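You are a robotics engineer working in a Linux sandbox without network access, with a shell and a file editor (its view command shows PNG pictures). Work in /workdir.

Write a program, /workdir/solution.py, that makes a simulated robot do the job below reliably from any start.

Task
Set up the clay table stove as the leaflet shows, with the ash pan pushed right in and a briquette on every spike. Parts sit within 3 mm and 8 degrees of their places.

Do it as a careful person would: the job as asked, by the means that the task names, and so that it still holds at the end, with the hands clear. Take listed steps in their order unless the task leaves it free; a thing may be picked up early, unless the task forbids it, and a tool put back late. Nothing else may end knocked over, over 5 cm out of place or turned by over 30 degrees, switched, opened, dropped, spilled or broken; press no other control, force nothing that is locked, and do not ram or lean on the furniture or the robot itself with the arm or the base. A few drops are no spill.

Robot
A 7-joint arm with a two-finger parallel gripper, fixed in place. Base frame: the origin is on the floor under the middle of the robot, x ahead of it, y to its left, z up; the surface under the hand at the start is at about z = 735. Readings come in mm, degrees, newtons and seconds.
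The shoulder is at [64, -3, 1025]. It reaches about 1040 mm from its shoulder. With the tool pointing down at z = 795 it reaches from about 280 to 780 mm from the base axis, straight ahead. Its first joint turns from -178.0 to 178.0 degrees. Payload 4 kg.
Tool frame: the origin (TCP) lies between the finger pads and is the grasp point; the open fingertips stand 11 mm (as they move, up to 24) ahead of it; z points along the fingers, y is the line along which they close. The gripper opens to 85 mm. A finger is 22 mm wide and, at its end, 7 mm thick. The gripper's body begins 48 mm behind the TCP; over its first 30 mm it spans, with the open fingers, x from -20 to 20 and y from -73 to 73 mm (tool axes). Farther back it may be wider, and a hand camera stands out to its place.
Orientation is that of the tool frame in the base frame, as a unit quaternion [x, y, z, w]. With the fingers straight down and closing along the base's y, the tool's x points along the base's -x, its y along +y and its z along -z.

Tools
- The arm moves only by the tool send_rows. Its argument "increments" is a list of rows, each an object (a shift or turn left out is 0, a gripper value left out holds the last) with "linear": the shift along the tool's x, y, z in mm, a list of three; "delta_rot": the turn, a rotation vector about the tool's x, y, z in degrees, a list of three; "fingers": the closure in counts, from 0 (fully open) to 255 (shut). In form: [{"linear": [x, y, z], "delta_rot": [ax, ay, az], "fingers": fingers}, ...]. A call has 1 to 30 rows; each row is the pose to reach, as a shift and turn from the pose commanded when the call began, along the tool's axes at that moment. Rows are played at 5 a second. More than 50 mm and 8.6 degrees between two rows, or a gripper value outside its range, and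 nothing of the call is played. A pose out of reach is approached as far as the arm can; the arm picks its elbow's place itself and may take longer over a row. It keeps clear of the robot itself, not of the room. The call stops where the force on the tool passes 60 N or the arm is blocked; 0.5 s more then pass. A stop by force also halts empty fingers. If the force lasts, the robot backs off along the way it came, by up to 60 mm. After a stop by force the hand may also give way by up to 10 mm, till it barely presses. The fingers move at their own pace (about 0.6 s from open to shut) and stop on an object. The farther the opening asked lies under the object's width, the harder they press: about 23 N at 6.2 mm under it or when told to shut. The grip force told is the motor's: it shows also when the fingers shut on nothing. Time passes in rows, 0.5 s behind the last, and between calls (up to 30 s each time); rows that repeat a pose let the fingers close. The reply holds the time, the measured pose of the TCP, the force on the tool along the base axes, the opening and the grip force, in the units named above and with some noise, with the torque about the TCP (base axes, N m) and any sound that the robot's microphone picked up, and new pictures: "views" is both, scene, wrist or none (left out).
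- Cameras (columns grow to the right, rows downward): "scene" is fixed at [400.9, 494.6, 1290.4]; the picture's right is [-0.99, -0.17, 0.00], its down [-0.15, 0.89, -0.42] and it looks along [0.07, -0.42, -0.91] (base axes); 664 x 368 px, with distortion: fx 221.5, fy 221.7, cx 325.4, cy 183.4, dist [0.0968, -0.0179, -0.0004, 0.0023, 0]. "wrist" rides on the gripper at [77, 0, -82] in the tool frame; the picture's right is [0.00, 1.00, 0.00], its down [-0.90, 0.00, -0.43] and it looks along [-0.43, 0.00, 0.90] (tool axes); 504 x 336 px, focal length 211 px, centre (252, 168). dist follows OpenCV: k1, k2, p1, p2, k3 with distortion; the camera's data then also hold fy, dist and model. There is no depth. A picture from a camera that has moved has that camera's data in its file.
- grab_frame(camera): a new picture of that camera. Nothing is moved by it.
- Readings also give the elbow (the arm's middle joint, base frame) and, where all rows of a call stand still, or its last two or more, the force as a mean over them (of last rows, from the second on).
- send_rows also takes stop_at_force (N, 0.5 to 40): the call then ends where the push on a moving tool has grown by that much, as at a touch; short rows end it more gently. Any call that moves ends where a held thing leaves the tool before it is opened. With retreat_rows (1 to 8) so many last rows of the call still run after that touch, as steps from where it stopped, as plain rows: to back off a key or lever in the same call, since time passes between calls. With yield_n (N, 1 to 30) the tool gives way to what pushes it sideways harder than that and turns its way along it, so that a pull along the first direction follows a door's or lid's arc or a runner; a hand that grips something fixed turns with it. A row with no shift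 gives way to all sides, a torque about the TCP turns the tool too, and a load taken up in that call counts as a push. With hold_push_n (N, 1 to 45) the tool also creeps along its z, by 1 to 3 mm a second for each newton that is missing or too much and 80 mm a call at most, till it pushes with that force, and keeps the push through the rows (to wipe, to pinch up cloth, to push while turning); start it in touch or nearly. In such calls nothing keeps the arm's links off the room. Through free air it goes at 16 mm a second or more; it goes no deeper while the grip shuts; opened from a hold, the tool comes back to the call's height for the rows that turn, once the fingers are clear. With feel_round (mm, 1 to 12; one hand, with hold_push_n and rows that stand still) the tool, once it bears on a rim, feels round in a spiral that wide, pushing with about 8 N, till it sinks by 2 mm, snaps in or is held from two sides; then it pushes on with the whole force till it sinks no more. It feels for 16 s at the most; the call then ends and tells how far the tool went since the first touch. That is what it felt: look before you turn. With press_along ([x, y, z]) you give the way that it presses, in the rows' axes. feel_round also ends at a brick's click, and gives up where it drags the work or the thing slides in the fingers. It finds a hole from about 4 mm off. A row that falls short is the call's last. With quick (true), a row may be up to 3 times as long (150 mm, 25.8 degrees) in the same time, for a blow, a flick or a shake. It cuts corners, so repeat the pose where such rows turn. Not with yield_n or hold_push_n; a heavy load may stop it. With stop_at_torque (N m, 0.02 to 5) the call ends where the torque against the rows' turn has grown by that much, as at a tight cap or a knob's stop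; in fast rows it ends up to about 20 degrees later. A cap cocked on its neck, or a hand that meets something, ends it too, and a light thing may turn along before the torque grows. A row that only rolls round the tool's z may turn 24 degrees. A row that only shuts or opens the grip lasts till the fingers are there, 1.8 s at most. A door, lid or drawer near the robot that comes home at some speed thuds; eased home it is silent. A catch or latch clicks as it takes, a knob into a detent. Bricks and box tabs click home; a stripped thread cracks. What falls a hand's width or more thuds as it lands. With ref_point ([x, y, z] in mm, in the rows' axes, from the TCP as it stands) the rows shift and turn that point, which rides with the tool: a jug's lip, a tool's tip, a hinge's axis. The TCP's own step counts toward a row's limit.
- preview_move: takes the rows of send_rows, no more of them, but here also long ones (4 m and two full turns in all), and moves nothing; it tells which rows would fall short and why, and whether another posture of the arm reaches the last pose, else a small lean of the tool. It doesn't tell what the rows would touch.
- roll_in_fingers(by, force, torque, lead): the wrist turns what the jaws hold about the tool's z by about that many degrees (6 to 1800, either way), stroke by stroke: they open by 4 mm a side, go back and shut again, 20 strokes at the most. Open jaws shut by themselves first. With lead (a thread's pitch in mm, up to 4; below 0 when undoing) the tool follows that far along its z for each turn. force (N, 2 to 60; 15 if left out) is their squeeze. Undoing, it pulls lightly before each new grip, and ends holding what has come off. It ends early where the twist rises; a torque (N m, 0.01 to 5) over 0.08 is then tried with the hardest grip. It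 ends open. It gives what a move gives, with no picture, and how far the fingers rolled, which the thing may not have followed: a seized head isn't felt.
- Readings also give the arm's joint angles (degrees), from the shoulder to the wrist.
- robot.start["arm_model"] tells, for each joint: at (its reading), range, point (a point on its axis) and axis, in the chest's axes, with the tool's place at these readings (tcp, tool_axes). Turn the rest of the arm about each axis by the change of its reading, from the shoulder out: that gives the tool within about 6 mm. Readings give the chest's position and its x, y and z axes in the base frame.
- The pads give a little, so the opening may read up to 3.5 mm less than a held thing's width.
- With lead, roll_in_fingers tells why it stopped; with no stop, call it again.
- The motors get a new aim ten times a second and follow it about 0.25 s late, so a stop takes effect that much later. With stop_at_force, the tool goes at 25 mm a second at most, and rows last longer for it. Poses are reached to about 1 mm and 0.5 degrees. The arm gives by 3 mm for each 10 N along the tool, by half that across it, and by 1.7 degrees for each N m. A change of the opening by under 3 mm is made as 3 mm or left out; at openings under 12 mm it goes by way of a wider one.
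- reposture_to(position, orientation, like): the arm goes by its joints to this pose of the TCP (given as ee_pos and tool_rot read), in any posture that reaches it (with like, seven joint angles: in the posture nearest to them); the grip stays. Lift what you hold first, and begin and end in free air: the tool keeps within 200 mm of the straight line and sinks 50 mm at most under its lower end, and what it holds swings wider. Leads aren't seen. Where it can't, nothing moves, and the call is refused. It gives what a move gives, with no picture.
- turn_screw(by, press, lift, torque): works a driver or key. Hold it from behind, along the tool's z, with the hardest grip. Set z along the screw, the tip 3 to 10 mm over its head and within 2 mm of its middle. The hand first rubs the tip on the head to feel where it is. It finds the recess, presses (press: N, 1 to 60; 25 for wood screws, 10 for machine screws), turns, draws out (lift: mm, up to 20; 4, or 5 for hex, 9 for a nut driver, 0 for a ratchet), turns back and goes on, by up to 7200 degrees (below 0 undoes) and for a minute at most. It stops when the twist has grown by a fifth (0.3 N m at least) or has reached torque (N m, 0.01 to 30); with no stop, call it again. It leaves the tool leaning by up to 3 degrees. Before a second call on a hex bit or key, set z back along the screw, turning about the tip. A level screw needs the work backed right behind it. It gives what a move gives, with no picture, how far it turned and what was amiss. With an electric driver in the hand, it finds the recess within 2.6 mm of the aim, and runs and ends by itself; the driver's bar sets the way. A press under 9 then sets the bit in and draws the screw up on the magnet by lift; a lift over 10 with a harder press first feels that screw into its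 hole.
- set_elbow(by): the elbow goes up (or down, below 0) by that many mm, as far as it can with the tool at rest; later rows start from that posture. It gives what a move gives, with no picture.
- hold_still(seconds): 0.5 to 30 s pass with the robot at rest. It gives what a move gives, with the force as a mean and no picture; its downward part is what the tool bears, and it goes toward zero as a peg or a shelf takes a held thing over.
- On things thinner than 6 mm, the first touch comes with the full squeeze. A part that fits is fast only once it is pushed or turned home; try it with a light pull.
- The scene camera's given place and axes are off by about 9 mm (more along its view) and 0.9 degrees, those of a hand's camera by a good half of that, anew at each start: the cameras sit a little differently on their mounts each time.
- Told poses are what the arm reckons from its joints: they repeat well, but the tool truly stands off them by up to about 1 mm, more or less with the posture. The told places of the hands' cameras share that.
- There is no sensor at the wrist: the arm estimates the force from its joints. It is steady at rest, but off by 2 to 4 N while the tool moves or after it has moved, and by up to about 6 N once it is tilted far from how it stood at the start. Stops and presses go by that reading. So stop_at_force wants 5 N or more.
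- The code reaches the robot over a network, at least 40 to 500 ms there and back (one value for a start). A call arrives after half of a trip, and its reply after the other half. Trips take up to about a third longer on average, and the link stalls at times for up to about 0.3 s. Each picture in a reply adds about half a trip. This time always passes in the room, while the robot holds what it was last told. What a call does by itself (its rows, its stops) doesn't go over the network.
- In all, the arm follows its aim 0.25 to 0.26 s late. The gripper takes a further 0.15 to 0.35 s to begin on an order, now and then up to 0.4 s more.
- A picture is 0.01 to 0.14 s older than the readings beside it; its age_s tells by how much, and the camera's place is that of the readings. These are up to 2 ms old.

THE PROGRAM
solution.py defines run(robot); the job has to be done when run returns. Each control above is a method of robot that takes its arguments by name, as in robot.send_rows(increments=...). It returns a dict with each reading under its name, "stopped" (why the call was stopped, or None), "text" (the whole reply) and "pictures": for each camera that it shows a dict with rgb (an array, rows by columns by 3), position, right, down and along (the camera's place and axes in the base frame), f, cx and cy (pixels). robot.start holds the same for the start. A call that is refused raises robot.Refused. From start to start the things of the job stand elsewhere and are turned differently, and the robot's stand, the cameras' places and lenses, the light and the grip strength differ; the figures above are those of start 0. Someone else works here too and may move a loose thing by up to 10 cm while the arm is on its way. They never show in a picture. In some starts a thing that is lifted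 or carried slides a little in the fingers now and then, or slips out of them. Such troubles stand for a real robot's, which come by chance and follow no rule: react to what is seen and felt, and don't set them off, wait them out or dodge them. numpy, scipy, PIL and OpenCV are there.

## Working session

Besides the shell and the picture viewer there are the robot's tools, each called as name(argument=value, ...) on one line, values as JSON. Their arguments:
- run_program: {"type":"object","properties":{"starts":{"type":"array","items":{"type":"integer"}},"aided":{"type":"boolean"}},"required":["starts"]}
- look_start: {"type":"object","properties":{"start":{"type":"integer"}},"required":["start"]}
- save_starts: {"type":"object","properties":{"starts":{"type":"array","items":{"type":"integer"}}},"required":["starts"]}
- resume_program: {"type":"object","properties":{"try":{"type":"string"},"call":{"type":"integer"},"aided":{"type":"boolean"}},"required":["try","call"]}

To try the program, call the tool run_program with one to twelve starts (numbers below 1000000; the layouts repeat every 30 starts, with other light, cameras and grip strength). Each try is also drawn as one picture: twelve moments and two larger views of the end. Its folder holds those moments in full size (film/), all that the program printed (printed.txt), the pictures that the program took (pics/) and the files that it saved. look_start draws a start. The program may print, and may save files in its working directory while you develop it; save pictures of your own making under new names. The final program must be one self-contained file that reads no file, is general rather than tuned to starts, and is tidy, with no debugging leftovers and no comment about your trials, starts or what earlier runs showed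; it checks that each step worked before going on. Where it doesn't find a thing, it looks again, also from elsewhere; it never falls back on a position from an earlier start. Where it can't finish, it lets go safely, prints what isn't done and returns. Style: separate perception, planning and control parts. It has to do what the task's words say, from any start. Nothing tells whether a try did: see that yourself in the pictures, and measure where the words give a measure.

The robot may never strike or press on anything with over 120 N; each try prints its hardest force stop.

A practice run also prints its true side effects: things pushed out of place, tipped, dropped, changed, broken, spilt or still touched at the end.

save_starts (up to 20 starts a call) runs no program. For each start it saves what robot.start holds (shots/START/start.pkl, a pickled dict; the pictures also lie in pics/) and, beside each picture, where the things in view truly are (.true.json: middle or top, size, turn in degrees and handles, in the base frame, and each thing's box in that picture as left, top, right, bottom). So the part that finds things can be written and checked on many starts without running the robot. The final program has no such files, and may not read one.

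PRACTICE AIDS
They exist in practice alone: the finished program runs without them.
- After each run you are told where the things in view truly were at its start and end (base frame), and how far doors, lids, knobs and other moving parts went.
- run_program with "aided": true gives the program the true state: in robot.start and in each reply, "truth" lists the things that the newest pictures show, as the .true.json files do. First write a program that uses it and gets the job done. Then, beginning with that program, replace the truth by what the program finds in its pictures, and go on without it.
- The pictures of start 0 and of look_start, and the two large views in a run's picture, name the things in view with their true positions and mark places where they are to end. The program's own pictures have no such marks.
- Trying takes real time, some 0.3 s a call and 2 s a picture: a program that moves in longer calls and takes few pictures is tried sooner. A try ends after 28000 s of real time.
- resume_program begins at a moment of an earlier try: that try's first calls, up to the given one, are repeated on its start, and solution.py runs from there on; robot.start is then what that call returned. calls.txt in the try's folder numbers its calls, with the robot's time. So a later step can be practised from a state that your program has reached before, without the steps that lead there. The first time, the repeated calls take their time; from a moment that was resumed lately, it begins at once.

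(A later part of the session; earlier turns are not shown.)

run_program(starts=[4,5,9,12,13,23], aided=true)

```text
start 4: the program ran to its end; ended at 29 s after 15 calls; force stops 0; side effects: mk pan is still touched; picture: runs/014_start4/film.png
truly, at the start (base frame, mm): ash pan middle [540.0, 11.0, 760.0], turned 0.0 degrees; spiked grate middle [702.0, -41.0, 776.0], turned -60.0 degrees; short charcoal briquette middle [525.0, -196.0, 771.0], turned -90.0 degrees; short charcoal briquette middle [595.0, -196.0, 771.0], turned -79.0 degrees; short charcoal briquette middle [665.0, -196.0, 771.0], turned -68.0 degrees; short charcoal briquette middle [745.0, -222.0, 771.0], turned -120.0 degrees; short charcoal briquette middle [520.0, -126.0, 771.0], turned -46.0 degrees; short charcoal briquette middle [588.0, -131.0, 771.0], turned -35.0 degrees; pan rest middle [508.0, 384.0, 758.0], turned -90.0 degrees; pan rest middle [442.0, 419.0, 748.0], turned 102.0 degrees; pan rest middle [508.0, 272.0, 758.0], turned -90.0 degrees; domed grill pan middle [638.0, 499.0, 775.0], turned 0.0 degrees
truly, at the end (base frame, mm): ash pan middle [540.0, 11.0, 760.0], turned 0.0 degrees; short charcoal briquette middle [525.0, -196.0, 771.0], turned -90.0 degrees; short charcoal briquette middle [520.0, -126.0, 771.0], turned -46.0 degrees; pan rest middle [508.0, 384.0, 758.0], turned -90.0 degrees; pan rest middle [442.0, 419.0, 748.0], turned 102.0 degrees; pan rest middle [508.0, 272.0, 758.0], turned -90.0 degrees; domed grill pan middle [637.0, 500.0, 916.0], turned 1.0 degrees; clay table stove middle [672.0, 194.0, 801.0], turned -90.0 degrees; stove kit board middle [640.0, 194.0, 748.0], turned -90.0 degrees
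grip [539.4, 430.0, 771.4] 3.9 19.6 [3.0, 2.5, 3.9]
20 [637.0, 499.0, 787.0] 3 4.7 20.3 [0.8, 1.0, -4.4]
80 [637.0, 500.0, 846.0] 4 5.1 21.0 [0.5, 1.5, -6.2]
150 [637.0, 500.0, 916.0] 4 5.1 21.4 [0.6, 0.7, -5.2]

start 5: the program ran to its end; ended at 30 s after 15 calls; force stops 0; side effects: mk pan is still touched; picture: runs/014_start5/film.png
truly, at the start (base frame, mm): ash pan middle [540.0, -39.0, 760.0], turned 0.0 degrees; spiked grate middle [702.0, -91.0, 776.0], turned -60.0 degrees; short charcoal briquette middle [525.0, -246.0, 771.0], turned -90.0 degrees; short charcoal briquette middle [595.0, -246.0, 771.0], turned -79.0 degrees; short charcoal briquette middle [665.0, -246.0, 771.0], turned -68.0 degrees; short charcoal briquette middle [735.0, -246.0, 771.0], turned -57.0 degrees; short charcoal briquette middle [454.0, -126.0, 761.0], turned -46.0 degrees; short charcoal briquette middle [588.0, -181.0, 771.0], turned -35.0 degrees; pan rest middle [437.0, 382.0, 748.0], turned -143.0 degrees; pan rest middle [508.0, 278.0, 758.0], turned -90.0 degrees; pan rest middle [423.0, 8.0, 748.0], turned 42.0 degrees; domed grill pan middle [638.0, 449.0, 775.0], turned 0.0 degrees
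truly, at the end (base frame, mm): ash pan middle [540.0, -40.0, 760.0], turned 0.0 degrees; spiked grate middle [702.0, -91.0, 776.0], turned -60.0 degrees; short charcoal briquette middle [525.0, -246.0, 771.0], turned -90.0 degrees; short charcoal briquette middle [595.0, -246.0, 771.0], turned -79.0 degrees; short charcoal briquette middle [665.0, -246.0, 771.0], turned -68.0 degrees; short charcoal briquette middle [735.0, -246.0, 771.0], turned -57.0 degrees; short charcoal briquette middle [454.0, -126.0, 761.0], turned -46.0 degrees; short charcoal briquette middle [588.0, -181.0, 771.0], turned -35.0 degrees; pan rest middle [437.0, 382.0, 748.0], turned -143.0 degrees; pan rest middle [508.0, 278.0, 758.0], turned -90.0 degrees; pan rest middle [423.0, 8.0, 748.0], turned 42.0 degrees; domed grill pan middle [636.0, 450.0, 920.0], turned 1.0 degrees; clay table stove middle [672.0, 144.0, 801.0], turned -90.0 degrees; stove kit board middle [640.0, 144.0, 748.0], turned -90.0 degrees
grip [539.8, 379.8, 771.2] 4.0 29.5 [0.2, 3.9, 2.9]
20 [636.0, 450.0, 788.0] 2 4.4 30.5 [-1.1, 2.0, -4.1]
80 [636.0, 450.0, 850.0] 2 4.4 30.1 [0.1, 0.5, -6.5]
150 [636.0, 450.0, 920.0] 2 4.4 30.0 [0.5, 0.1, -2.8]

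start 9: the program ran to its end; ended at 35 s after 16 calls; force stops 0; side effects: mk pan is still touched; picture: runs/014_start9/film.png
truly, at the start (base frame, mm): ash pan middle [490.0, -39.0, 760.0], turned 0.0 degrees; spiked grate middle [652.0, -91.0, 776.0], turned -60.0 degrees; short charcoal briquette middle [475.0, -246.0, 771.0], turned -90.0 degrees; short charcoal briquette middle [545.0, -246.0, 771.0], turned -79.0 degrees; short charcoal briquette middle [615.0, -246.0, 771.0], turned -68.0 degrees; short charcoal briquette middle [693.0, -277.0, 771.0], turned 96.0 degrees; short charcoal briquette middle [401.0, -122.0, 761.0], turned 112.0 degrees; short charcoal briquette middle [538.0, -181.0, 771.0], turned -35.0 degrees; pan rest middle [403.0, 364.0, 748.0], turned 92.0 degrees; pan rest middle [458.0, 278.0, 758.0], turned -90.0 degrees; pan rest middle [458.0, 222.0, 758.0], turned -90.0 degrees; domed grill pan middle [588.0, 449.0, 775.0], turned 0.0 degrees; clay table stove middle [622.0, 144.0, 801.0], turned -90.0 degrees; stove kit board middle [590.0, 144.0, 748.0], turned -90.0 degrees
truly, at the end (base frame, mm): ash pan middle [490.0, -39.0, 760.0], turned 0.0 degrees; spiked grate middle [652.0, -91.0, 776.0], turned -60.0 degrees; short charcoal briquette middle [475.0, -246.0, 771.0], turned -90.0 degrees; short charcoal briquette middle [545.0, -246.0, 771.0], turned -79.0 degrees; short charcoal briquette middle [615.0, -246.0, 771.0], turned -68.0 degrees; short charcoal briquette middle [693.0, -277.0, 771.0], turned 96.0 degrees; short charcoal briquette middle [401.0, -122.0, 761.0], turned 112.0 degrees; short charcoal briquette middle [538.0, -181.0, 771.0], turned -35.0 degrees; pan rest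 middle [403.0, 364.0, 748.0], turned 92.0 degrees; pan rest middle [458.0, 278.0, 758.0], turned -90.0 degrees; pan rest middle [458.0, 222.0, 758.0], turned -90.0 degrees; domed grill pan middle [587.0, 450.0, 917.0], turned 1.0 degrees; clay table stove middle [622.0, 144.0, 801.0], turned -90.0 degrees; stove kit board middle [590.0, 144.0, 748.0], turned -90.0 degrees
grip [489.3, 380.1, 771.3] 3.9 21.3 [-3.0, -3.2, 7.3]
20 [587.0, 450.0, 782.0] 3 4.5 20.9 [0.0, -1.1, -6.6]
80 [587.0, 449.0, 847.0] 2 4.5 21.1 [-0.3, -0.6, -4.6]
150 [587.0, 450.0, 917.0] 3 4.5 21.8 [-0.2, -1.6, -5.6]

start 12: the program ran to its end; ended at 22 s after 14 calls; force stops 0; side effects: mk pan is still touched; picture: runs/014_start12/film.png
truly, at the start (base frame, mm): ash pan middle [540.0, 11.0, 760.0], turned 0.0 degrees; spiked grate middle [702.0, -41.0, 776.0], turned -60.0 degrees; short charcoal briquette middle [495.0, -196.0, 771.0], turned -54.0 degrees; short charcoal briquette middle [595.0, -196.0, 771.0], turned -79.0 degrees; short charcoal briquette middle [665.0, -196.0, 771.0], turned -68.0 degrees; short charcoal briquette middle [770.0, -208.0, 771.0], turned -174.0 degrees; short charcoal briquette middle [520.0, -126.0, 771.0], turned -46.0 degrees; short charcoal briquette middle [588.0, -131.0, 771.0], turned -35.0 degrees; pan rest middle [508.0, 384.0, 758.0], turned -90.0 degrees; pan rest middle [534.0, 340.0, 758.0], turned 130.0 degrees; pan rest middle [508.0, 272.0, 758.0], turned -90.0 degrees; domed grill pan middle [638.0, 499.0, 775.0], turned 0.0 degrees; clay table stove middle [672.0, 194.0, 801.0], turned -90.0 degrees
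truly, at the end (base frame, mm): ash pan middle [540.0, 11.0, 760.0], turned 0.0 degrees; spiked grate middle [702.0, -41.0, 776.0], turned -60.0 degrees; short charcoal briquette middle [495.0, -196.0, 771.0], turned -54.0 degrees; short charcoal briquette middle [770.0, -208.0, 771.0], turned -174.0 degrees; pan rest middle [508.0, 384.0, 758.0], turned -90.0 degrees; pan rest middle [534.0, 340.0, 758.0], turned 130.0 degrees; pan rest middle [508.0, 272.0, 758.0], turned -90.0 degrees; domed grill pan middle [636.0, 500.0, 919.0], turned 1.0 degrees; clay table stove middle [672.0, 194.0, 801.0], turned -90.0 degrees; stove kit board middle [640.0, 194.0, 748.0], turned -90.0 degrees
grip [539.4, 429.8, 772.5] 4.0 22.7 [-1.8, -1.9, 5.9]
20 [636.0, 500.0, 787.0] 2 4.0 23.0 [-0.3, -1.8, -4.5]
80 [636.0, 500.0, 849.0] 2 4.0 23.4 [0.8, -0.7, -4.8]
150 [636.0, 500.0, 919.0] 2 4.0 23.0 [0.4, -1.3, -4.8]

start 13: the program ran to its end; ended at 30 s after 16 calls; force stops 0; side effects: mk pan is still touched; picture: runs/014_start13/film.png
truly, at the start (base frame, mm): ash pan middle [490.0, 11.0, 760.0], turned 0.0 degrees; spiked grate middle [652.0, -41.0, 776.0], turned -60.0 degrees; short charcoal briquette middle [458.0, -162.0, 771.0], turned 5.0 degrees; short charcoal briquette middle [545.0, -196.0, 771.0], turned -79.0 degrees; short charcoal briquette middle [615.0, -196.0, 771.0], turned -68.0 degrees; short charcoal briquette middle [682.0, -211.0, 771.0], turned 32.0 degrees; short charcoal briquette middle [407.0, -93.0, 761.0], turned 90.0 degrees; short charcoal briquette middle [538.0, -131.0, 771.0], turned -35.0 degrees; pan rest middle [537.0, 340.0, 758.0], turned 29.0 degrees; pan rest middle [405.0, 431.0, 748.0], turned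 -12.0 degrees; pan rest middle [458.0, 272.0, 758.0], turned -90.0 degrees; domed grill pan middle [588.0, 499.0, 775.0], turned 0.0 degrees; clay table stove middle [622.0, 194.0, 801.0], turned -90.0 degrees; stove kit board middle [590.0, 194.0, 748.0], turned -90.0 degrees
truly, at the end (base frame, mm): ash pan middle [490.0, 11.0, 760.0], turned 0.0 degrees; spiked grate middle [652.0, -41.0, 776.0], turned -60.0 degrees; pan rest middle [537.0, 340.0, 758.0], turned 29.0 degrees; pan rest middle [405.0, 431.0, 748.0], turned -12.0 degrees; pan rest middle [458.0, 272.0, 758.0], turned -90.0 degrees; domed grill pan middle [585.0, 500.0, 918.0], turned 1.0 degrees; clay table stove middle [622.0, 194.0, 801.0], turned -90.0 degrees; stove kit board middle [590.0, 194.0, 748.0], turned -90.0 degrees
grip [488.8, 429.8, 771.6] 4.0 39.9 [-1.9, -3.1, 7.7]
20 [586.0, 501.0, 782.0] 3 4.0 39.4 [0.1, -1.0, -5.8]
80 [586.0, 500.0, 847.0] 2 4.0 39.4 [1.0, -0.3, -6.5]
150 [585.0, 500.0, 918.0] 2 4.0 40.2 [2.0, -0.1, -6.8]

start 23: the program ran to its end; ended at 20 s after 14 calls; force stops 0; side effects: mk pan is still touched; picture: runs/014_start23/film.png
truly, at the start (base frame, mm): ash pan middle [490.0, 11.0, 760.0], turned 0.0 degrees; spiked grate middle [652.0, -41.0, 776.0], turned -60.0 degrees; short charcoal briquette middle [475.0, -196.0, 771.0], turned -90.0 degrees; short charcoal briquette middle [545.0, -196.0, 771.0], turned -79.0 degrees; short charcoal briquette middle [615.0, -196.0, 771.0], turned -68.0 degrees; short charcoal briquette middle [687.0, -207.0, 771.0], turned 30.0 degrees; short charcoal briquette middle [401.0, -41.0, 761.0], turned 114.0 degrees; short charcoal briquette middle [538.0, -131.0, 771.0], turned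 -35.0 degrees; pan rest middle [458.0, 384.0, 758.0], turned -90.0 degrees; pan rest middle [458.0, 328.0, 758.0], turned -90.0 degrees; pan rest middle [458.0, 272.0, 758.0], turned -90.0 degrees; domed grill pan middle [588.0, 499.0, 775.0], turned 0.0 degrees; clay table stove middle [622.0, 194.0, 801.0], turned -90.0 degrees
truly, at the end (base frame, mm): ash pan middle [490.0, 11.0, 760.0], turned 0.0 degrees; spiked grate middle [652.0, -41.0, 776.0], turned -60.0 degrees; short charcoal briquette middle [475.0, -196.0, 771.0], turned -90.0 degrees; short charcoal briquette middle [545.0, -196.0, 771.0], turned -79.0 degrees; short charcoal briquette middle [615.0, -196.0, 771.0], turned -68.0 degrees; short charcoal briquette middle [687.0, -207.0, 771.0], turned 30.0 degrees; short charcoal briquette middle [401.0, -41.0, 761.0], turned 114.0 degrees; short charcoal briquette middle [538.0, -131.0, 771.0], turned -35.0 degrees; pan rest middle [458.0, 384.0, 758.0], turned -90.0 degrees; pan rest middle [458.0, 328.0, 758.0], turned -90.0 degrees; pan rest middle [458.0, 272.0, 758.0], turned -90.0 degrees; domed grill pan middle [588.0, 499.0, 917.0], turned 0.0 degrees; clay table stove middle [622.0, 194.0, 801.0], turned -90.0 degrees; stove kit board middle [590.0, 194.0, 748.0], turned -90.0 degrees
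grip [489.5, 430.0, 771.2] 4.0 20.0 [1.5, 2.3, 5.8]
20 [587.0, 499.0, 787.0] 3 4.7 20.4 [0.9, 0.6, -5.0]
80 [588.0, 499.0, 847.0] 3 5.3 21.1 [0.6, -0.3, -2.9]
150 [588.0, 499.0, 918.0] 3 5.3 21.1 [1.9, -0.4, -4.4]
```

```bash
cd /workdir; mkdir -p src; cat > src/a_geometry.py <<'EOF'
"""Sets up the clay table stove: ash pan, grate, briquettes, pan rests, grill pan.

Lengths are in mm, angles in degrees, poses are 4x4 matrices in the base frame.
The file has five parts: geometry, models, perception, planning, control.
"""
import itertools
import math
from dataclasses import dataclass

import cv2
import numpy as np
from scipy import fft
from scipy.spatial import ConvexHull
from scipy.spatial.transform import Rotation


# =============================================================================
# Geometry
# =============================================================================

UP = np.array([0.0, 0.0, 1.0])


def shift(x=0.0, y=0.0, z=0.0):
    pose = np.eye(4)
    pose[:3, 3] = x, y, z
    return pose


def turn(x=0.0, y=0.0, z=0.0):
    """The pose that turns by the rotation vector (x, y, z)."""
    pose = np.eye(4)
    pose[:3, :3] = cv2.Rodrigues(np.radians([float(x), float(y), float(z)]))[0]
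    return pose


def inverse(pose):
    return np.linalg.inv(pose)


def apply(pose, points):
    return np.asarray(points, float) @ pose[:3, :3].T + pose[:3, 3]


def origin(pose):
    return pose[:3, 3]


def located(pose, position):
    """The same orientation at another position."""
    pose = pose.copy()
    pose[:3, 3] = position
    return pose


def raised(pose, by):
    return shift(z=by) @ pose


def at_height(pose, z):
    return raised(pose, z - pose[2, 3])


def rotation_vector(pose):
    return Rotation.from_matrix(pose[:3, :3]).as_rotvec(degrees=True)


def wrap(angle, period=360.0):
    return (angle + period / 2) % period - period / 2


def bearing(vector):
    return math.degrees(math.atan2(vector[1], vector[0]))


def heading(angle):
    return np.array([math.cos(math.radians(angle)), math.sin(math.radians(angle)), 0.0])


def yaw(pose):
    return bearing(pose[:3, 0])


def tilt(pose):
    return math.degrees(math.acos(np.clip(pose[2, 2], -1, 1)))


def levelled(pose):
    return shift(*origin(pose)) @ turn(z=yaw(pose))


def distance(a, b):
    return float(np.linalg.norm(origin(a) - origin(b)))


def plan_distance(a, b):
    return float(np.linalg.norm(a[:2, 3] - b[:2, 3]))


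def angle_between(a, b):
    return float(np.linalg.norm(rotation_vector(inverse(a) @ b)))


def hand(side, lean=0.0):
    """Tool orientation: camera towards bearing `side`, fingers pointing `lean` out of plumb that way."""
    return turn(z=side) @ turn(y=-lean) @ turn(x=180)
EOF
cat > src/e_arm.py <<'EOF'


# =============================================================================
# Control
# =============================================================================

class Setback(Exception):
    """A step did not go as planned; the scene has to be looked at again."""


class Arm:
    """Moves the tool through poses in the base frame and keeps the latest readings."""

    OPENINGS = (0.0, 8.3, 17.9, 32.0, 45.1, 57.9, 72.0, 85.0)
    COUNTS = (255, 230, 200, 160, 120, 80, 40, 0)
    ROWS_PER_CALL = 30

    def __init__(self, robot):
        self.robot = robot
        self.reading = robot.start
        self.aim = self.pose

    @property
    def pose(self):
        pose = shift(*self.reading["ee_pos"])
        pose[:3, :3] = Rotation.from_quat(self.reading["tool_rot"]).as_matrix()
        return pose

    @property
    def opening(self):
        return self.reading["opening"]

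    @property
    def force(self):
        return np.array(self.reading["contact_force"])

    def _play(self, poses, opening=None, **options):
        """Plays the poses as rows. Returns False where a stop ended them early."""
        for first in range(0, len(poses), self.ROWS_PER_CALL):
            batch = poses[first:first + self.ROWS_PER_CALL]
            rows = []
            for pose in batch:
                step = inverse(self.aim) @ pose
                rows.append({"linear": origin(step).tolist(), "delta_rot": rotation_vector(step).tolist()})
                if opening is not None:
                    rows[-1]["fingers"] = int(round(np.interp(opening, self.OPENINGS, self.COUNTS)))
            self.reading = self.robot.send_rows(increments=rows, **options)
            self.aim = batch[-1]
            if self.reading["stopped"]:
                self.aim = self.pose
                return False
            if "out of reach" in self.reading["text"] or distance(self.aim, self.pose) > 12:
                self.aim = self.pose
                raise Setback("the arm fell short of a pose")
        return True

    def _roll(self, pose):
        """Splits an orientation into a lean and the camera's bearing relative to the arm."""
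        lean, side = split_orientation(pose)
        return lean, wrap(side - bearing(origin(pose) - SHOULDER))

    def _line(self, start, end, step, roll):
        """Poses from start to end, eased at both ends, turning the way that the wrist allows."""
        lean0, side0 = split_orientation(start)
        lean1, side1 = split_orientation(end)
        arm0, arm1 = bearing(origin(start) - SHOULDER), bearing(origin(end) - SHOULDER)
        side0 = arm0 + roll + wrap(side0 - arm0 - roll)
        if abs(wrap(side1 - side0)) < 15:
            side1 = side0 + wrap(side1 - side0)
        else:
            side1 = arm1 + wrap(side1 - arm1)
        swing = abs(side1 - side0) + np.linalg.norm(lean1 - lean0)
        count = max(1, math.ceil(1.6 * max(distance(start, end) / step, swing / min(8.0, step / 4))))
        shares = (1 - np.cos(np.pi * np.arange(1, count + 1) / count)) / 2
        poses = [located(turn(*(lean0 + s * (lean1 - lean0))) @ hand(side0 + s * (side1 - side0)),
                         origin(start) + s * (origin(end) - origin(start))) for s in shares]
        return poses, side1 - arm1

    def move(self, *stations, step=45.0, opening=None, settle=1):
        """Goes through the stations in free air."""
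        poses, last, roll = [], self.aim, self.reading["joint angles"][6]
        for station in stations:
            leg, roll = self._line(last, station, step, roll)
            poses += leg
            last = station
        if not self._play(poses + [last] * settle, opening):
            raise Setback(f"a move was stopped: {self.reading['stopped']}")
        if np.linalg.norm(self.force) < 9:
            drift = inverse(self.aim) @ self.pose
            self.aim = self.aim @ shift(*origin(drift) / 2) @ turn(*rotation_vector(drift) / 2)
EOF
cat > dev/collect.py <<'EOF'
SHOULDER=np.array([60.,0,1025])
def split_orientation(pose):
    axis=np.cross(-UP,pose[:3,2]); size=np.linalg.norm(axis)
    lean=axis/max(size,1e-9)*math.degrees(math.atan2(size,-pose[2,2]))
    return lean,yaw(turn(*-lean)@pose)
import pickle
def run(robot):
    arm=Arm(robot); shots=[]
    def shot(tag):
        r=robot.grab_frame(camera='wrist'); shots.append(dict(tag=tag,pic=r['pictures']['wrist'],truth=r['truth'],reading={k:v for k,v in arm.reading.items() if k not in('pictures','truth')}))
        return r
    def cam_at(c,H): return located(H,np.array(c,float)-H[:3,:3]@[77,0,-82])
    def look(t,d,H): return cam_at(np.array(t)-H[:3,:3]@np.array([-.4305,0,.9026])*d,H)
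    arm.move(arm.aim,opening=85)
    S=[(-90,-130),(-90,90),(90,20),(90,220),(90,400),(90,560)]
    if arm.reading['joint angles'][6]>0: S=S[::-1]
    for side,y in S:
        arm.move(cam_at([530,y,1110],hand(side,25)),settle=2); r=shot('survey')
    g=[t for s in shots for t in s['truth'] if 'grate' in t['name']][0]['centre']
    st=np.array([g[0]-30,g[1]+235,845.]); az=bearing(st-SHOULDER)
    def lean(to,a): return turn(z=to)@turn(y=-a)@turn(z=-to)
    for side,d,own,out in [(az+100,190,15,22),(az,280,25,0),(az,150,12,8),(az-100,190,15,22)]:
        H=lean(az,out)@hand(side,own)
        arm.move(look(st+heading(side)*-15,d,H),settle=2); shot('calib')
    for t in ([-90,-370,-50],[-150,-183,-70],[30,-235,-70],[-170,150,-75],[-34,320,-70]):
        t=st+t; az=bearing(t-SHOULDER)
        arm.move(at_height(arm.aim,max(arm.aim[2,3],930)),look(t,260,hand(az,30)),settle=2); shot('close')
    pickle.dump(shots,open('shots.pkl','wb'))
EOF
cat src/a_geometry.py src/e_arm.py dev/collect.py > solution.py
```

```text
(no output)
```

run_program(starts=[2,35,67,41,16,59,80,3], aided=true)

```text
start 2: the program ran to its end; ended at 81 s after 33 calls; force stops 0; side effects: none; picture: runs/015_start2/film.png
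truly, at the start (base frame, mm): ash pan middle [485.0, 70.0, 757.0], turned 92.0 degrees; spiked grate middle [752.0, 9.0, 776.0], turned -60.0 degrees; short charcoal briquette middle [546.0, -154.0, 771.0], turned -104.0 degrees; short charcoal briquette middle [645.0, -146.0, 771.0], turned -79.0 degrees; short charcoal briquette middle [715.0, -146.0, 771.0], turned -68.0 degrees; short charcoal briquette middle [785.0, -146.0, 771.0], turned -57.0 degrees; short charcoal briquette middle [495.0, 3.0, 752.0], turned 91.0 degrees; short charcoal briquette middle [638.0, -81.0, 771.0], turned -35.0 degrees; pan rest middle [467.0, 451.0, 748.0], turned -54.0 degrees; pan rest middle [558.0, 378.0, 758.0], turned -90.0 degrees; pan rest middle [558.0, 322.0, 758.0], turned -90.0 degrees; domed grill pan middle [713.0, 577.0, 775.0], turned -83.0 degrees
truly, at the end (base frame, mm): ash pan middle [485.0, 70.0, 757.0], turned 92.0 degrees; spiked grate middle [752.0, 9.0, 776.0], turned -60.0 degrees; short charcoal briquette middle [546.0, -154.0, 771.0], turned -104.0 degrees; short charcoal briquette middle [645.0, -146.0, 771.0], turned -79.0 degrees; short charcoal briquette middle [715.0, -146.0, 771.0], turned -68.0 degrees; short charcoal briquette middle [785.0, -146.0, 771.0], turned -57.0 degrees; short charcoal briquette middle [495.0, 3.0, 752.0], turned 91.0 degrees; short charcoal briquette middle [638.0, -81.0, 771.0], turned -35.0 degrees; pan rest middle [467.0, 451.0, 748.0], turned -54.0 degrees; pan rest middle [558.0, 378.0, 758.0], turned -90.0 degrees; pan rest middle [558.0, 322.0, 758.0], turned -90.0 degrees; domed grill pan middle [713.0, 577.0, 775.0], turned -83.0 degrees; clay table stove middle [722.0, 244.0, 801.0], turned -90.0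 degrees; stove kit board middle [690.0, 244.0, 748.0], turned -90.0 degrees

start 35: the program ran to its end; ended at 64 s after 32 calls; force stops 0; side effects: none; picture: runs/015_start35/film.png
truly, at the start (base frame, mm): ash pan middle [540.0, -39.0, 760.0], turned 0.0 degrees; spiked grate middle [702.0, -91.0, 776.0], turned -60.0 degrees; short charcoal briquette middle [525.0, -246.0, 771.0], turned -90.0 degrees; short charcoal briquette middle [595.0, -246.0, 771.0], turned -79.0 degrees; short charcoal briquette middle [665.0, -246.0, 771.0], turned -68.0 degrees; short charcoal briquette middle [735.0, -246.0, 771.0], turned -57.0 degrees; short charcoal briquette middle [454.0, -126.0, 761.0], turned -47.0 degrees; short charcoal briquette middle [588.0, -181.0, 771.0], turned -35.0 degrees; pan rest middle [437.0, 382.0, 748.0], turned -143.0 degrees; pan rest middle [508.0, 278.0, 758.0], turned -90.0 degrees; pan rest middle [423.0, 8.0, 748.0], turned 42.0 degrees; domed grill pan middle [638.0, 449.0, 775.0], turned 0.0 degrees
truly, at the end (base frame, mm): ash pan middle [540.0, -39.0, 760.0], turned 0.0 degrees; spiked grate middle [702.0, -91.0, 776.0], turned -60.0 degrees; short charcoal briquette middle [525.0, -246.0, 771.0], turned -90.0 degrees; short charcoal briquette middle [595.0, -246.0, 771.0], turned -79.0 degrees; short charcoal briquette middle [454.0, -126.0, 761.0], turned -47.0 degrees; short charcoal briquette middle [588.0, -181.0, 771.0], turned -35.0 degrees; pan rest middle [437.0, 382.0, 748.0], turned -143.0 degrees; pan rest middle [508.0, 278.0, 758.0], turned -90.0 degrees; pan rest middle [423.0, 8.0, 748.0], turned 42.0 degrees; domed grill pan middle [638.0, 449.0, 775.0], turned 0.0 degrees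; clay table stove middle [672.0, 144.0, 801.0], turned -90.0 degrees; stove kit board middle [640.0, 144.0, 748.0], turned -90.0 degrees

start 67: the program ran to its end; ended at 77 s after 33 calls; force stops 0; side effects: none; picture: runs/015_start67/film.png
truly, at the start (base frame, mm): ash pan middle [490.0, 11.0, 760.0], turned 0.0 degrees; spiked grate middle [652.0, -41.0, 776.0], turned -60.0 degrees; short charcoal briquette middle [445.0, -173.0, 771.0], turned -49.0 degrees; short charcoal briquette middle [545.0, -196.0, 771.0], turned -79.0 degrees; short charcoal briquette middle [615.0, -196.0, 771.0], turned -68.0 degrees; short charcoal briquette middle [693.0, -206.0, 771.0], turned 34.0 degrees; short charcoal briquette middle [395.0, -82.0, 761.0], turned 33.0 degrees; short charcoal briquette middle [538.0, -131.0, 771.0], turned -35.0 degrees; pan rest middle [386.0, 421.0, 748.0], turned -145.0 degrees; pan rest middle [521.0, 334.0, 758.0], turned 98.0 degrees; pan rest middle [458.0, 272.0, 758.0], turned -90.0 degrees; domed grill pan middle [584.0, 586.0, 775.0], turned 85.0 degrees; clay table stove middle [622.0, 194.0, 801.0], turned -90.0 degrees; stove kit board middle [590.0, 194.0, 748.0], turned -90.0 degrees
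truly, at the end (base frame, mm): ash pan middle [490.0, 11.0, 760.0], turned 0.0 degrees; spiked grate middle [652.0, -41.0, 776.0], turned -60.0 degrees; short charcoal briquette middle [445.0, -173.0, 771.0], turned -49.0 degrees; short charcoal briquette middle [545.0, -196.0, 771.0], turned -79.0 degrees; short charcoal briquette middle [615.0, -196.0, 771.0], turned -68.0 degrees; short charcoal briquette middle [693.0, -206.0, 771.0], turned 34.0 degrees; short charcoal briquette middle [395.0, -82.0, 761.0], turned 33.0 degrees; short charcoal briquette middle [538.0, -131.0, 771.0], turned -35.0 degrees; pan rest middle [386.0, 421.0, 748.0], turned -145.0 degrees; pan rest middle [521.0, 334.0, 758.0], turned 98.0 degrees; pan rest middle [458.0, 272.0, 758.0], turned -90.0 degrees; domed grill pan middle [584.0, 586.0, 775.0], turned 85.0 degrees; clay table stove middle [622.0, 194.0, 801.0], turned -90.0 degrees; stove kit board middle [590.0, 194.0, 748.0], turned -90.0 degrees

start 41: the program crashed; ended at 5 s after 2 calls; force stops 0; side effects: none; picture: runs/015_start41/film.png
truly, at the start (base frame, mm): ash pan middle [540.0, 61.0, 760.0], turned 0.0 degrees; spiked grate middle [702.0, 9.0, 776.0], turned -60.0 degrees; short charcoal briquette middle [525.0, -146.0, 771.0], turned -90.0 degrees; short charcoal briquette middle [595.0, -146.0, 771.0], turned -79.0 degrees; short charcoal briquette middle [659.0, -155.0, 771.0], turned 29.0 degrees; short charcoal briquette middle [735.0, -146.0, 771.0], turned -57.0 degrees; short charcoal briquette middle [520.0, -76.0, 771.0], turned -46.0 degrees; short charcoal briquette middle [588.0, -81.0, 771.0], turned -35.0 degrees; pan rest middle [508.0, 434.0, 758.0],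 turned -90.0 degrees; pan rest middle [437.0, 464.0, 748.0], turned -59.0 degrees; pan rest middle [466.0, 58.0, 748.0], turned 1.0 degrees; domed grill pan middle [638.0, 549.0, 775.0], turned 0.0 degrees; clay table stove middle [672.0, 244.0, 801.0], turned -90.0 degrees; stove kit board middle [640.0, 244.0, 748.0], turned -90.0 degrees
truly, at the end (base frame, mm): ash pan middle [540.0, 61.0, 760.0], turned 0.0 degrees; spiked grate middle [702.0, 9.0, 776.0], turned -60.0 degrees; short charcoal briquette middle [525.0, -146.0, 771.0], turned -90.0 degrees; short charcoal briquette middle [595.0, -146.0, 771.0], turned -79.0 degrees; short charcoal briquette middle [659.0, -155.0, 771.0], turned 29.0 degrees; short charcoal briquette middle [735.0, -146.0, 771.0], turned -57.0 degrees; short charcoal briquette middle [520.0, -76.0, 771.0], turned -46.0 degrees; short charcoal briquette middle [588.0, -81.0, 771.0], turned -35.0 degrees; pan rest middle [508.0, 434.0, 758.0], turned -90.0 degrees; pan rest middle [437.0, 464.0, 748.0], turned -59.0 degrees; pan rest middle [466.0, 58.0, 748.0], turned 1.0 degrees; domed grill pan middle [638.0, 549.0, 775.0], turned 0.0 degrees; clay table stove middle [672.0, 244.0, 801.0], turned -90.0 degrees; stove kit board middle [640.0, 244.0, 748.0], turned -90.0 degrees
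Traceback (most recent call last):
  File "solution.py", line 214, in run
    arm.move(cam_at([530,y,1110],hand(side,25)),settle=2); r=shot('survey')
    ~~~~~~~~^^^^^^^^^^^^^^^^^^^^^^^^^^^^^^^^^^^^^^^^^^^^^
  File "solution.py", line 192, in move
    if not self._play(poses + [last] * settle, opening):
           ~~~~~~~~~~^^^^^^^^^^^^^^^^^^^^^^^^^^^^^^^^^^
  File "solution.py", line 160, in _play
    raise Setback("the arm fell short of a pose")
<run_path>.Setback: the arm fell short of a pose

start 16: the program ran to its end; ended at 66 s after 32 calls; force stops 0; side effects: none; picture: runs/015_start16/film.png
truly, at the start (base frame, mm): ash pan middle [490.0, 161.0, 760.0], turned 0.0 degrees; spiked grate middle [652.0, 109.0, 776.0], turned -60.0 degrees; short charcoal briquette middle [455.0, -42.0, 771.0], turned -32.0 degrees; short charcoal briquette middle [545.0, -46.0, 771.0], turned -79.0 degrees; short charcoal briquette middle [615.0, -46.0, 771.0], turned -68.0 degrees; short charcoal briquette middle [685.0, -46.0, 771.0], turned -57.0 degrees; short charcoal briquette middle [470.0, 24.0, 771.0], turned -46.0 degrees; short charcoal briquette middle [538.0, 19.0, 771.0], turned -35.0 degrees; pan rest middle [381.0, 579.0, 748.0], turned 128.0 degrees; pan rest middle [434.0, 482.0, 758.0], turned -144.0 degrees; pan rest middle [372.0, 196.0, 748.0], turned 76.0 degrees; domed grill pan middle [588.0, 649.0, 775.0], turned 0.0 degrees
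truly, at the end (base frame, mm): ash pan middle [490.0, 161.0, 760.0], turned 0.0 degrees; short charcoal briquette middle [455.0, -42.0, 771.0], turned -32.0 degrees; short charcoal briquette middle [685.0, -46.0, 771.0], turned -57.0 degrees; short charcoal briquette middle [470.0, 24.0, 771.0], turned -46.0 degrees; pan rest middle [381.0, 579.0, 748.0], turned 128.0 degrees; pan rest middle [434.0, 482.0, 758.0], turned -144.0 degrees; pan rest middle [372.0, 196.0, 748.0], turned 76.0 degrees; domed grill pan middle [588.0, 649.0, 775.0], turned 0.0 degrees; clay table stove middle [622.0, 344.0, 801.0], turned -90.0 degrees; stove kit board middle [590.0, 344.0, 748.0], turned -90.0 degrees

start 59: the program ran to its end; ended at 73 s after 33 calls; force stops 0; side effects: none; picture: runs/015_start59/film.png
truly, at the start (base frame, mm): ash pan middle [590.0, -89.0, 760.0], turned 0.0 degrees; spiked grate middle [752.0, -141.0, 776.0], turned -60.0 degrees; short charcoal briquette middle [585.0, -315.0, 771.0], turned -97.0 degrees; short charcoal briquette middle [645.0, -296.0, 771.0], turned -79.0 degrees; short charcoal briquette middle [715.0, -296.0, 771.0], turned -68.0 degrees; short charcoal briquette middle [785.0, -296.0, 771.0], turned -57.0 degrees; short charcoal briquette middle [505.0, -166.0, 761.0], turned 94.0 degrees; short charcoal briquette middle [638.0, -231.0, 771.0], turned -35.0 degrees; pan rest middle [476.0, 306.0, 748.0], turned -158.0 degrees; pan rest middle [643.0, 240.0, 758.0], turned 146.0 degrees; pan rest middle [558.0, 172.0, 758.0], turned -90.0 degrees; domed grill pan middle [688.0, 399.0, 775.0], turned 0.0 degrees
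truly, at the end (base frame, mm): ash pan middle [590.0, -89.0, 760.0], turned 0.0 degrees; spiked grate middle [752.0, -141.0, 776.0], turned -60.0 degrees; short charcoal briquette middle [645.0, -296.0, 771.0], turned -79.0 degrees; short charcoal briquette middle [715.0, -296.0, 771.0], turned -68.0 degrees; short charcoal briquette middle [785.0, -296.0, 771.0], turned -57.0 degrees; pan rest middle [476.0, 306.0, 748.0], turned -158.0 degrees; pan rest middle [643.0, 240.0, 758.0], turned 146.0 degrees; pan rest middle [558.0, 172.0, 758.0], turned -90.0 degrees; domed grill pan middle [688.0, 399.0, 775.0], turned 0.0 degrees; clay table stove middle [722.0, 94.0, 801.0], turned -90.0 degrees; stove kit board middle [690.0, 94.0, 748.0], turned -90.0 degrees

start 80: the program ran to its end; ended at 73 s after 33 calls; force stops 0; side effects: none; picture: runs/015_start80/film.png
truly, at the start (base frame, mm): ash pan middle [540.0, 161.0, 760.0], turned 0.0 degrees; spiked grate middle [702.0, 109.0, 776.0], turned -60.0 degrees; short charcoal briquette middle [504.0, -56.0, 771.0], turned -152.0 degrees; short charcoal briquette middle [595.0, -46.0, 771.0], turned -79.0 degrees; short charcoal briquette middle [665.0, -46.0, 771.0], turned -68.0 degrees; short charcoal briquette middle [768.0, -65.0, 771.0], turned 43.0 degrees; short charcoal briquette middle [520.0, 24.0, 771.0], turned -46.0 degrees; short charcoal briquette middle [588.0, 19.0, 771.0], turned -35.0 degrees; pan rest middle [448.0, 588.0, 748.0], turned -124.0 degrees; pan rest middle [508.0, 478.0, 758.0], turned -90.0 degrees; pan rest middle [508.0, 422.0, 758.0], turned -90.0 degrees; domed grill pan middle [638.0, 649.0, 775.0], turned 0.0 degrees
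truly, at the end (base frame, mm): ash pan middle [540.0, 161.0, 760.0], turned 0.0 degrees; spiked grate middle [702.0, 109.0, 776.0], turned -60.0 degrees; short charcoal briquette middle [504.0, -56.0, 771.0], turned -152.0 degrees; short charcoal briquette middle [595.0, -46.0, 771.0], turned -79.0 degrees; short charcoal briquette middle [665.0, -46.0, 771.0], turned -68.0 degrees; short charcoal briquette middle [768.0, -65.0, 771.0], turned 43.0 degrees; short charcoal briquette middle [520.0, 24.0, 771.0], turned -46.0 degrees; short charcoal briquette middle [588.0, 19.0, 771.0], turned -35.0 degrees; pan rest middle [448.0, 588.0, 748.0], turned -124.0 degrees; pan rest middle [508.0, 478.0, 758.0], turned -90.0 degrees; pan rest middle [508.0, 422.0, 758.0], turned -90.0 degrees; domed grill pan middle [638.0, 649.0, 775.0], turned 0.0 degrees; clay table stove middle [672.0, 344.0, 801.0], turned -90.0 degrees; stove kit board middle [640.0, 344.0, 748.0], turned -90.0 degrees

start 3: the program ran to its end; ended at 73 s after 33 calls; force stops 0; side effects: none; picture: runs/015_start3/film.png
truly, at the start (base frame, mm): ash pan middle [590.0, 11.0, 760.0], turned 0.0 degrees; spiked grate middle [752.0, -41.0, 776.0], turned -60.0 degrees; short charcoal briquette middle [575.0, -196.0, 771.0], turned -90.0 degrees; short charcoal briquette middle [645.0, -196.0, 771.0], turned -79.0 degrees; short charcoal briquette middle [715.0, -196.0, 771.0], turned -68.0 degrees; short charcoal briquette middle [817.0, -207.0, 771.0], turned 38.0 degrees; short charcoal briquette middle [570.0, -126.0, 771.0], turned -46.0 degrees; short charcoal briquette middle [638.0, -131.0, 771.0], turned -35.0 degrees; pan rest middle [553.0, 332.0, 758.0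], turned 28.0 degrees; pan rest middle [485.0, 430.0, 748.0], turned 34.0 degrees; pan rest middle [558.0, 272.0, 758.0], turned -90.0 degrees; domed grill pan middle [708.0, 576.0, 775.0], turned -61.0 degrees; clay table stove middle [722.0, 194.0, 801.0], turned -90.0 degrees
truly, at the end (base frame, mm): ash pan middle [590.0, 11.0, 760.0], turned 0.0 degrees; spiked grate middle [752.0, -41.0, 776.0], turned -60.0 degrees; short charcoal briquette middle [575.0, -196.0, 771.0], turned -90.0 degrees; short charcoal briquette middle [645.0, -196.0, 771.0], turned -79.0 degrees; short charcoal briquette middle [715.0, -196.0, 771.0], turned -68.0 degrees; short charcoal briquette middle [817.0, -207.0, 771.0], turned 38.0 degrees; short charcoal briquette middle [570.0, -126.0, 771.0], turned -46.0 degrees; short charcoal briquette middle [638.0, -131.0, 771.0], turned -35.0 degrees; pan rest middle [553.0, 332.0, 758.0], turned 28.0 degrees; pan rest middle [485.0, 430.0, 748.0], turned 34.0 degrees; pan rest middle [558.0, 272.0, 758.0], turned -90.0 degrees; domed grill pan middle [708.0, 576.0, 775.0], turned -61.0 degrees; clay table stove middle [722.0, 194.0, 801.0], turned -90.0 degrees; stove kit board middle [690.0, 194.0, 748.0], turned -90.0 degrees
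```

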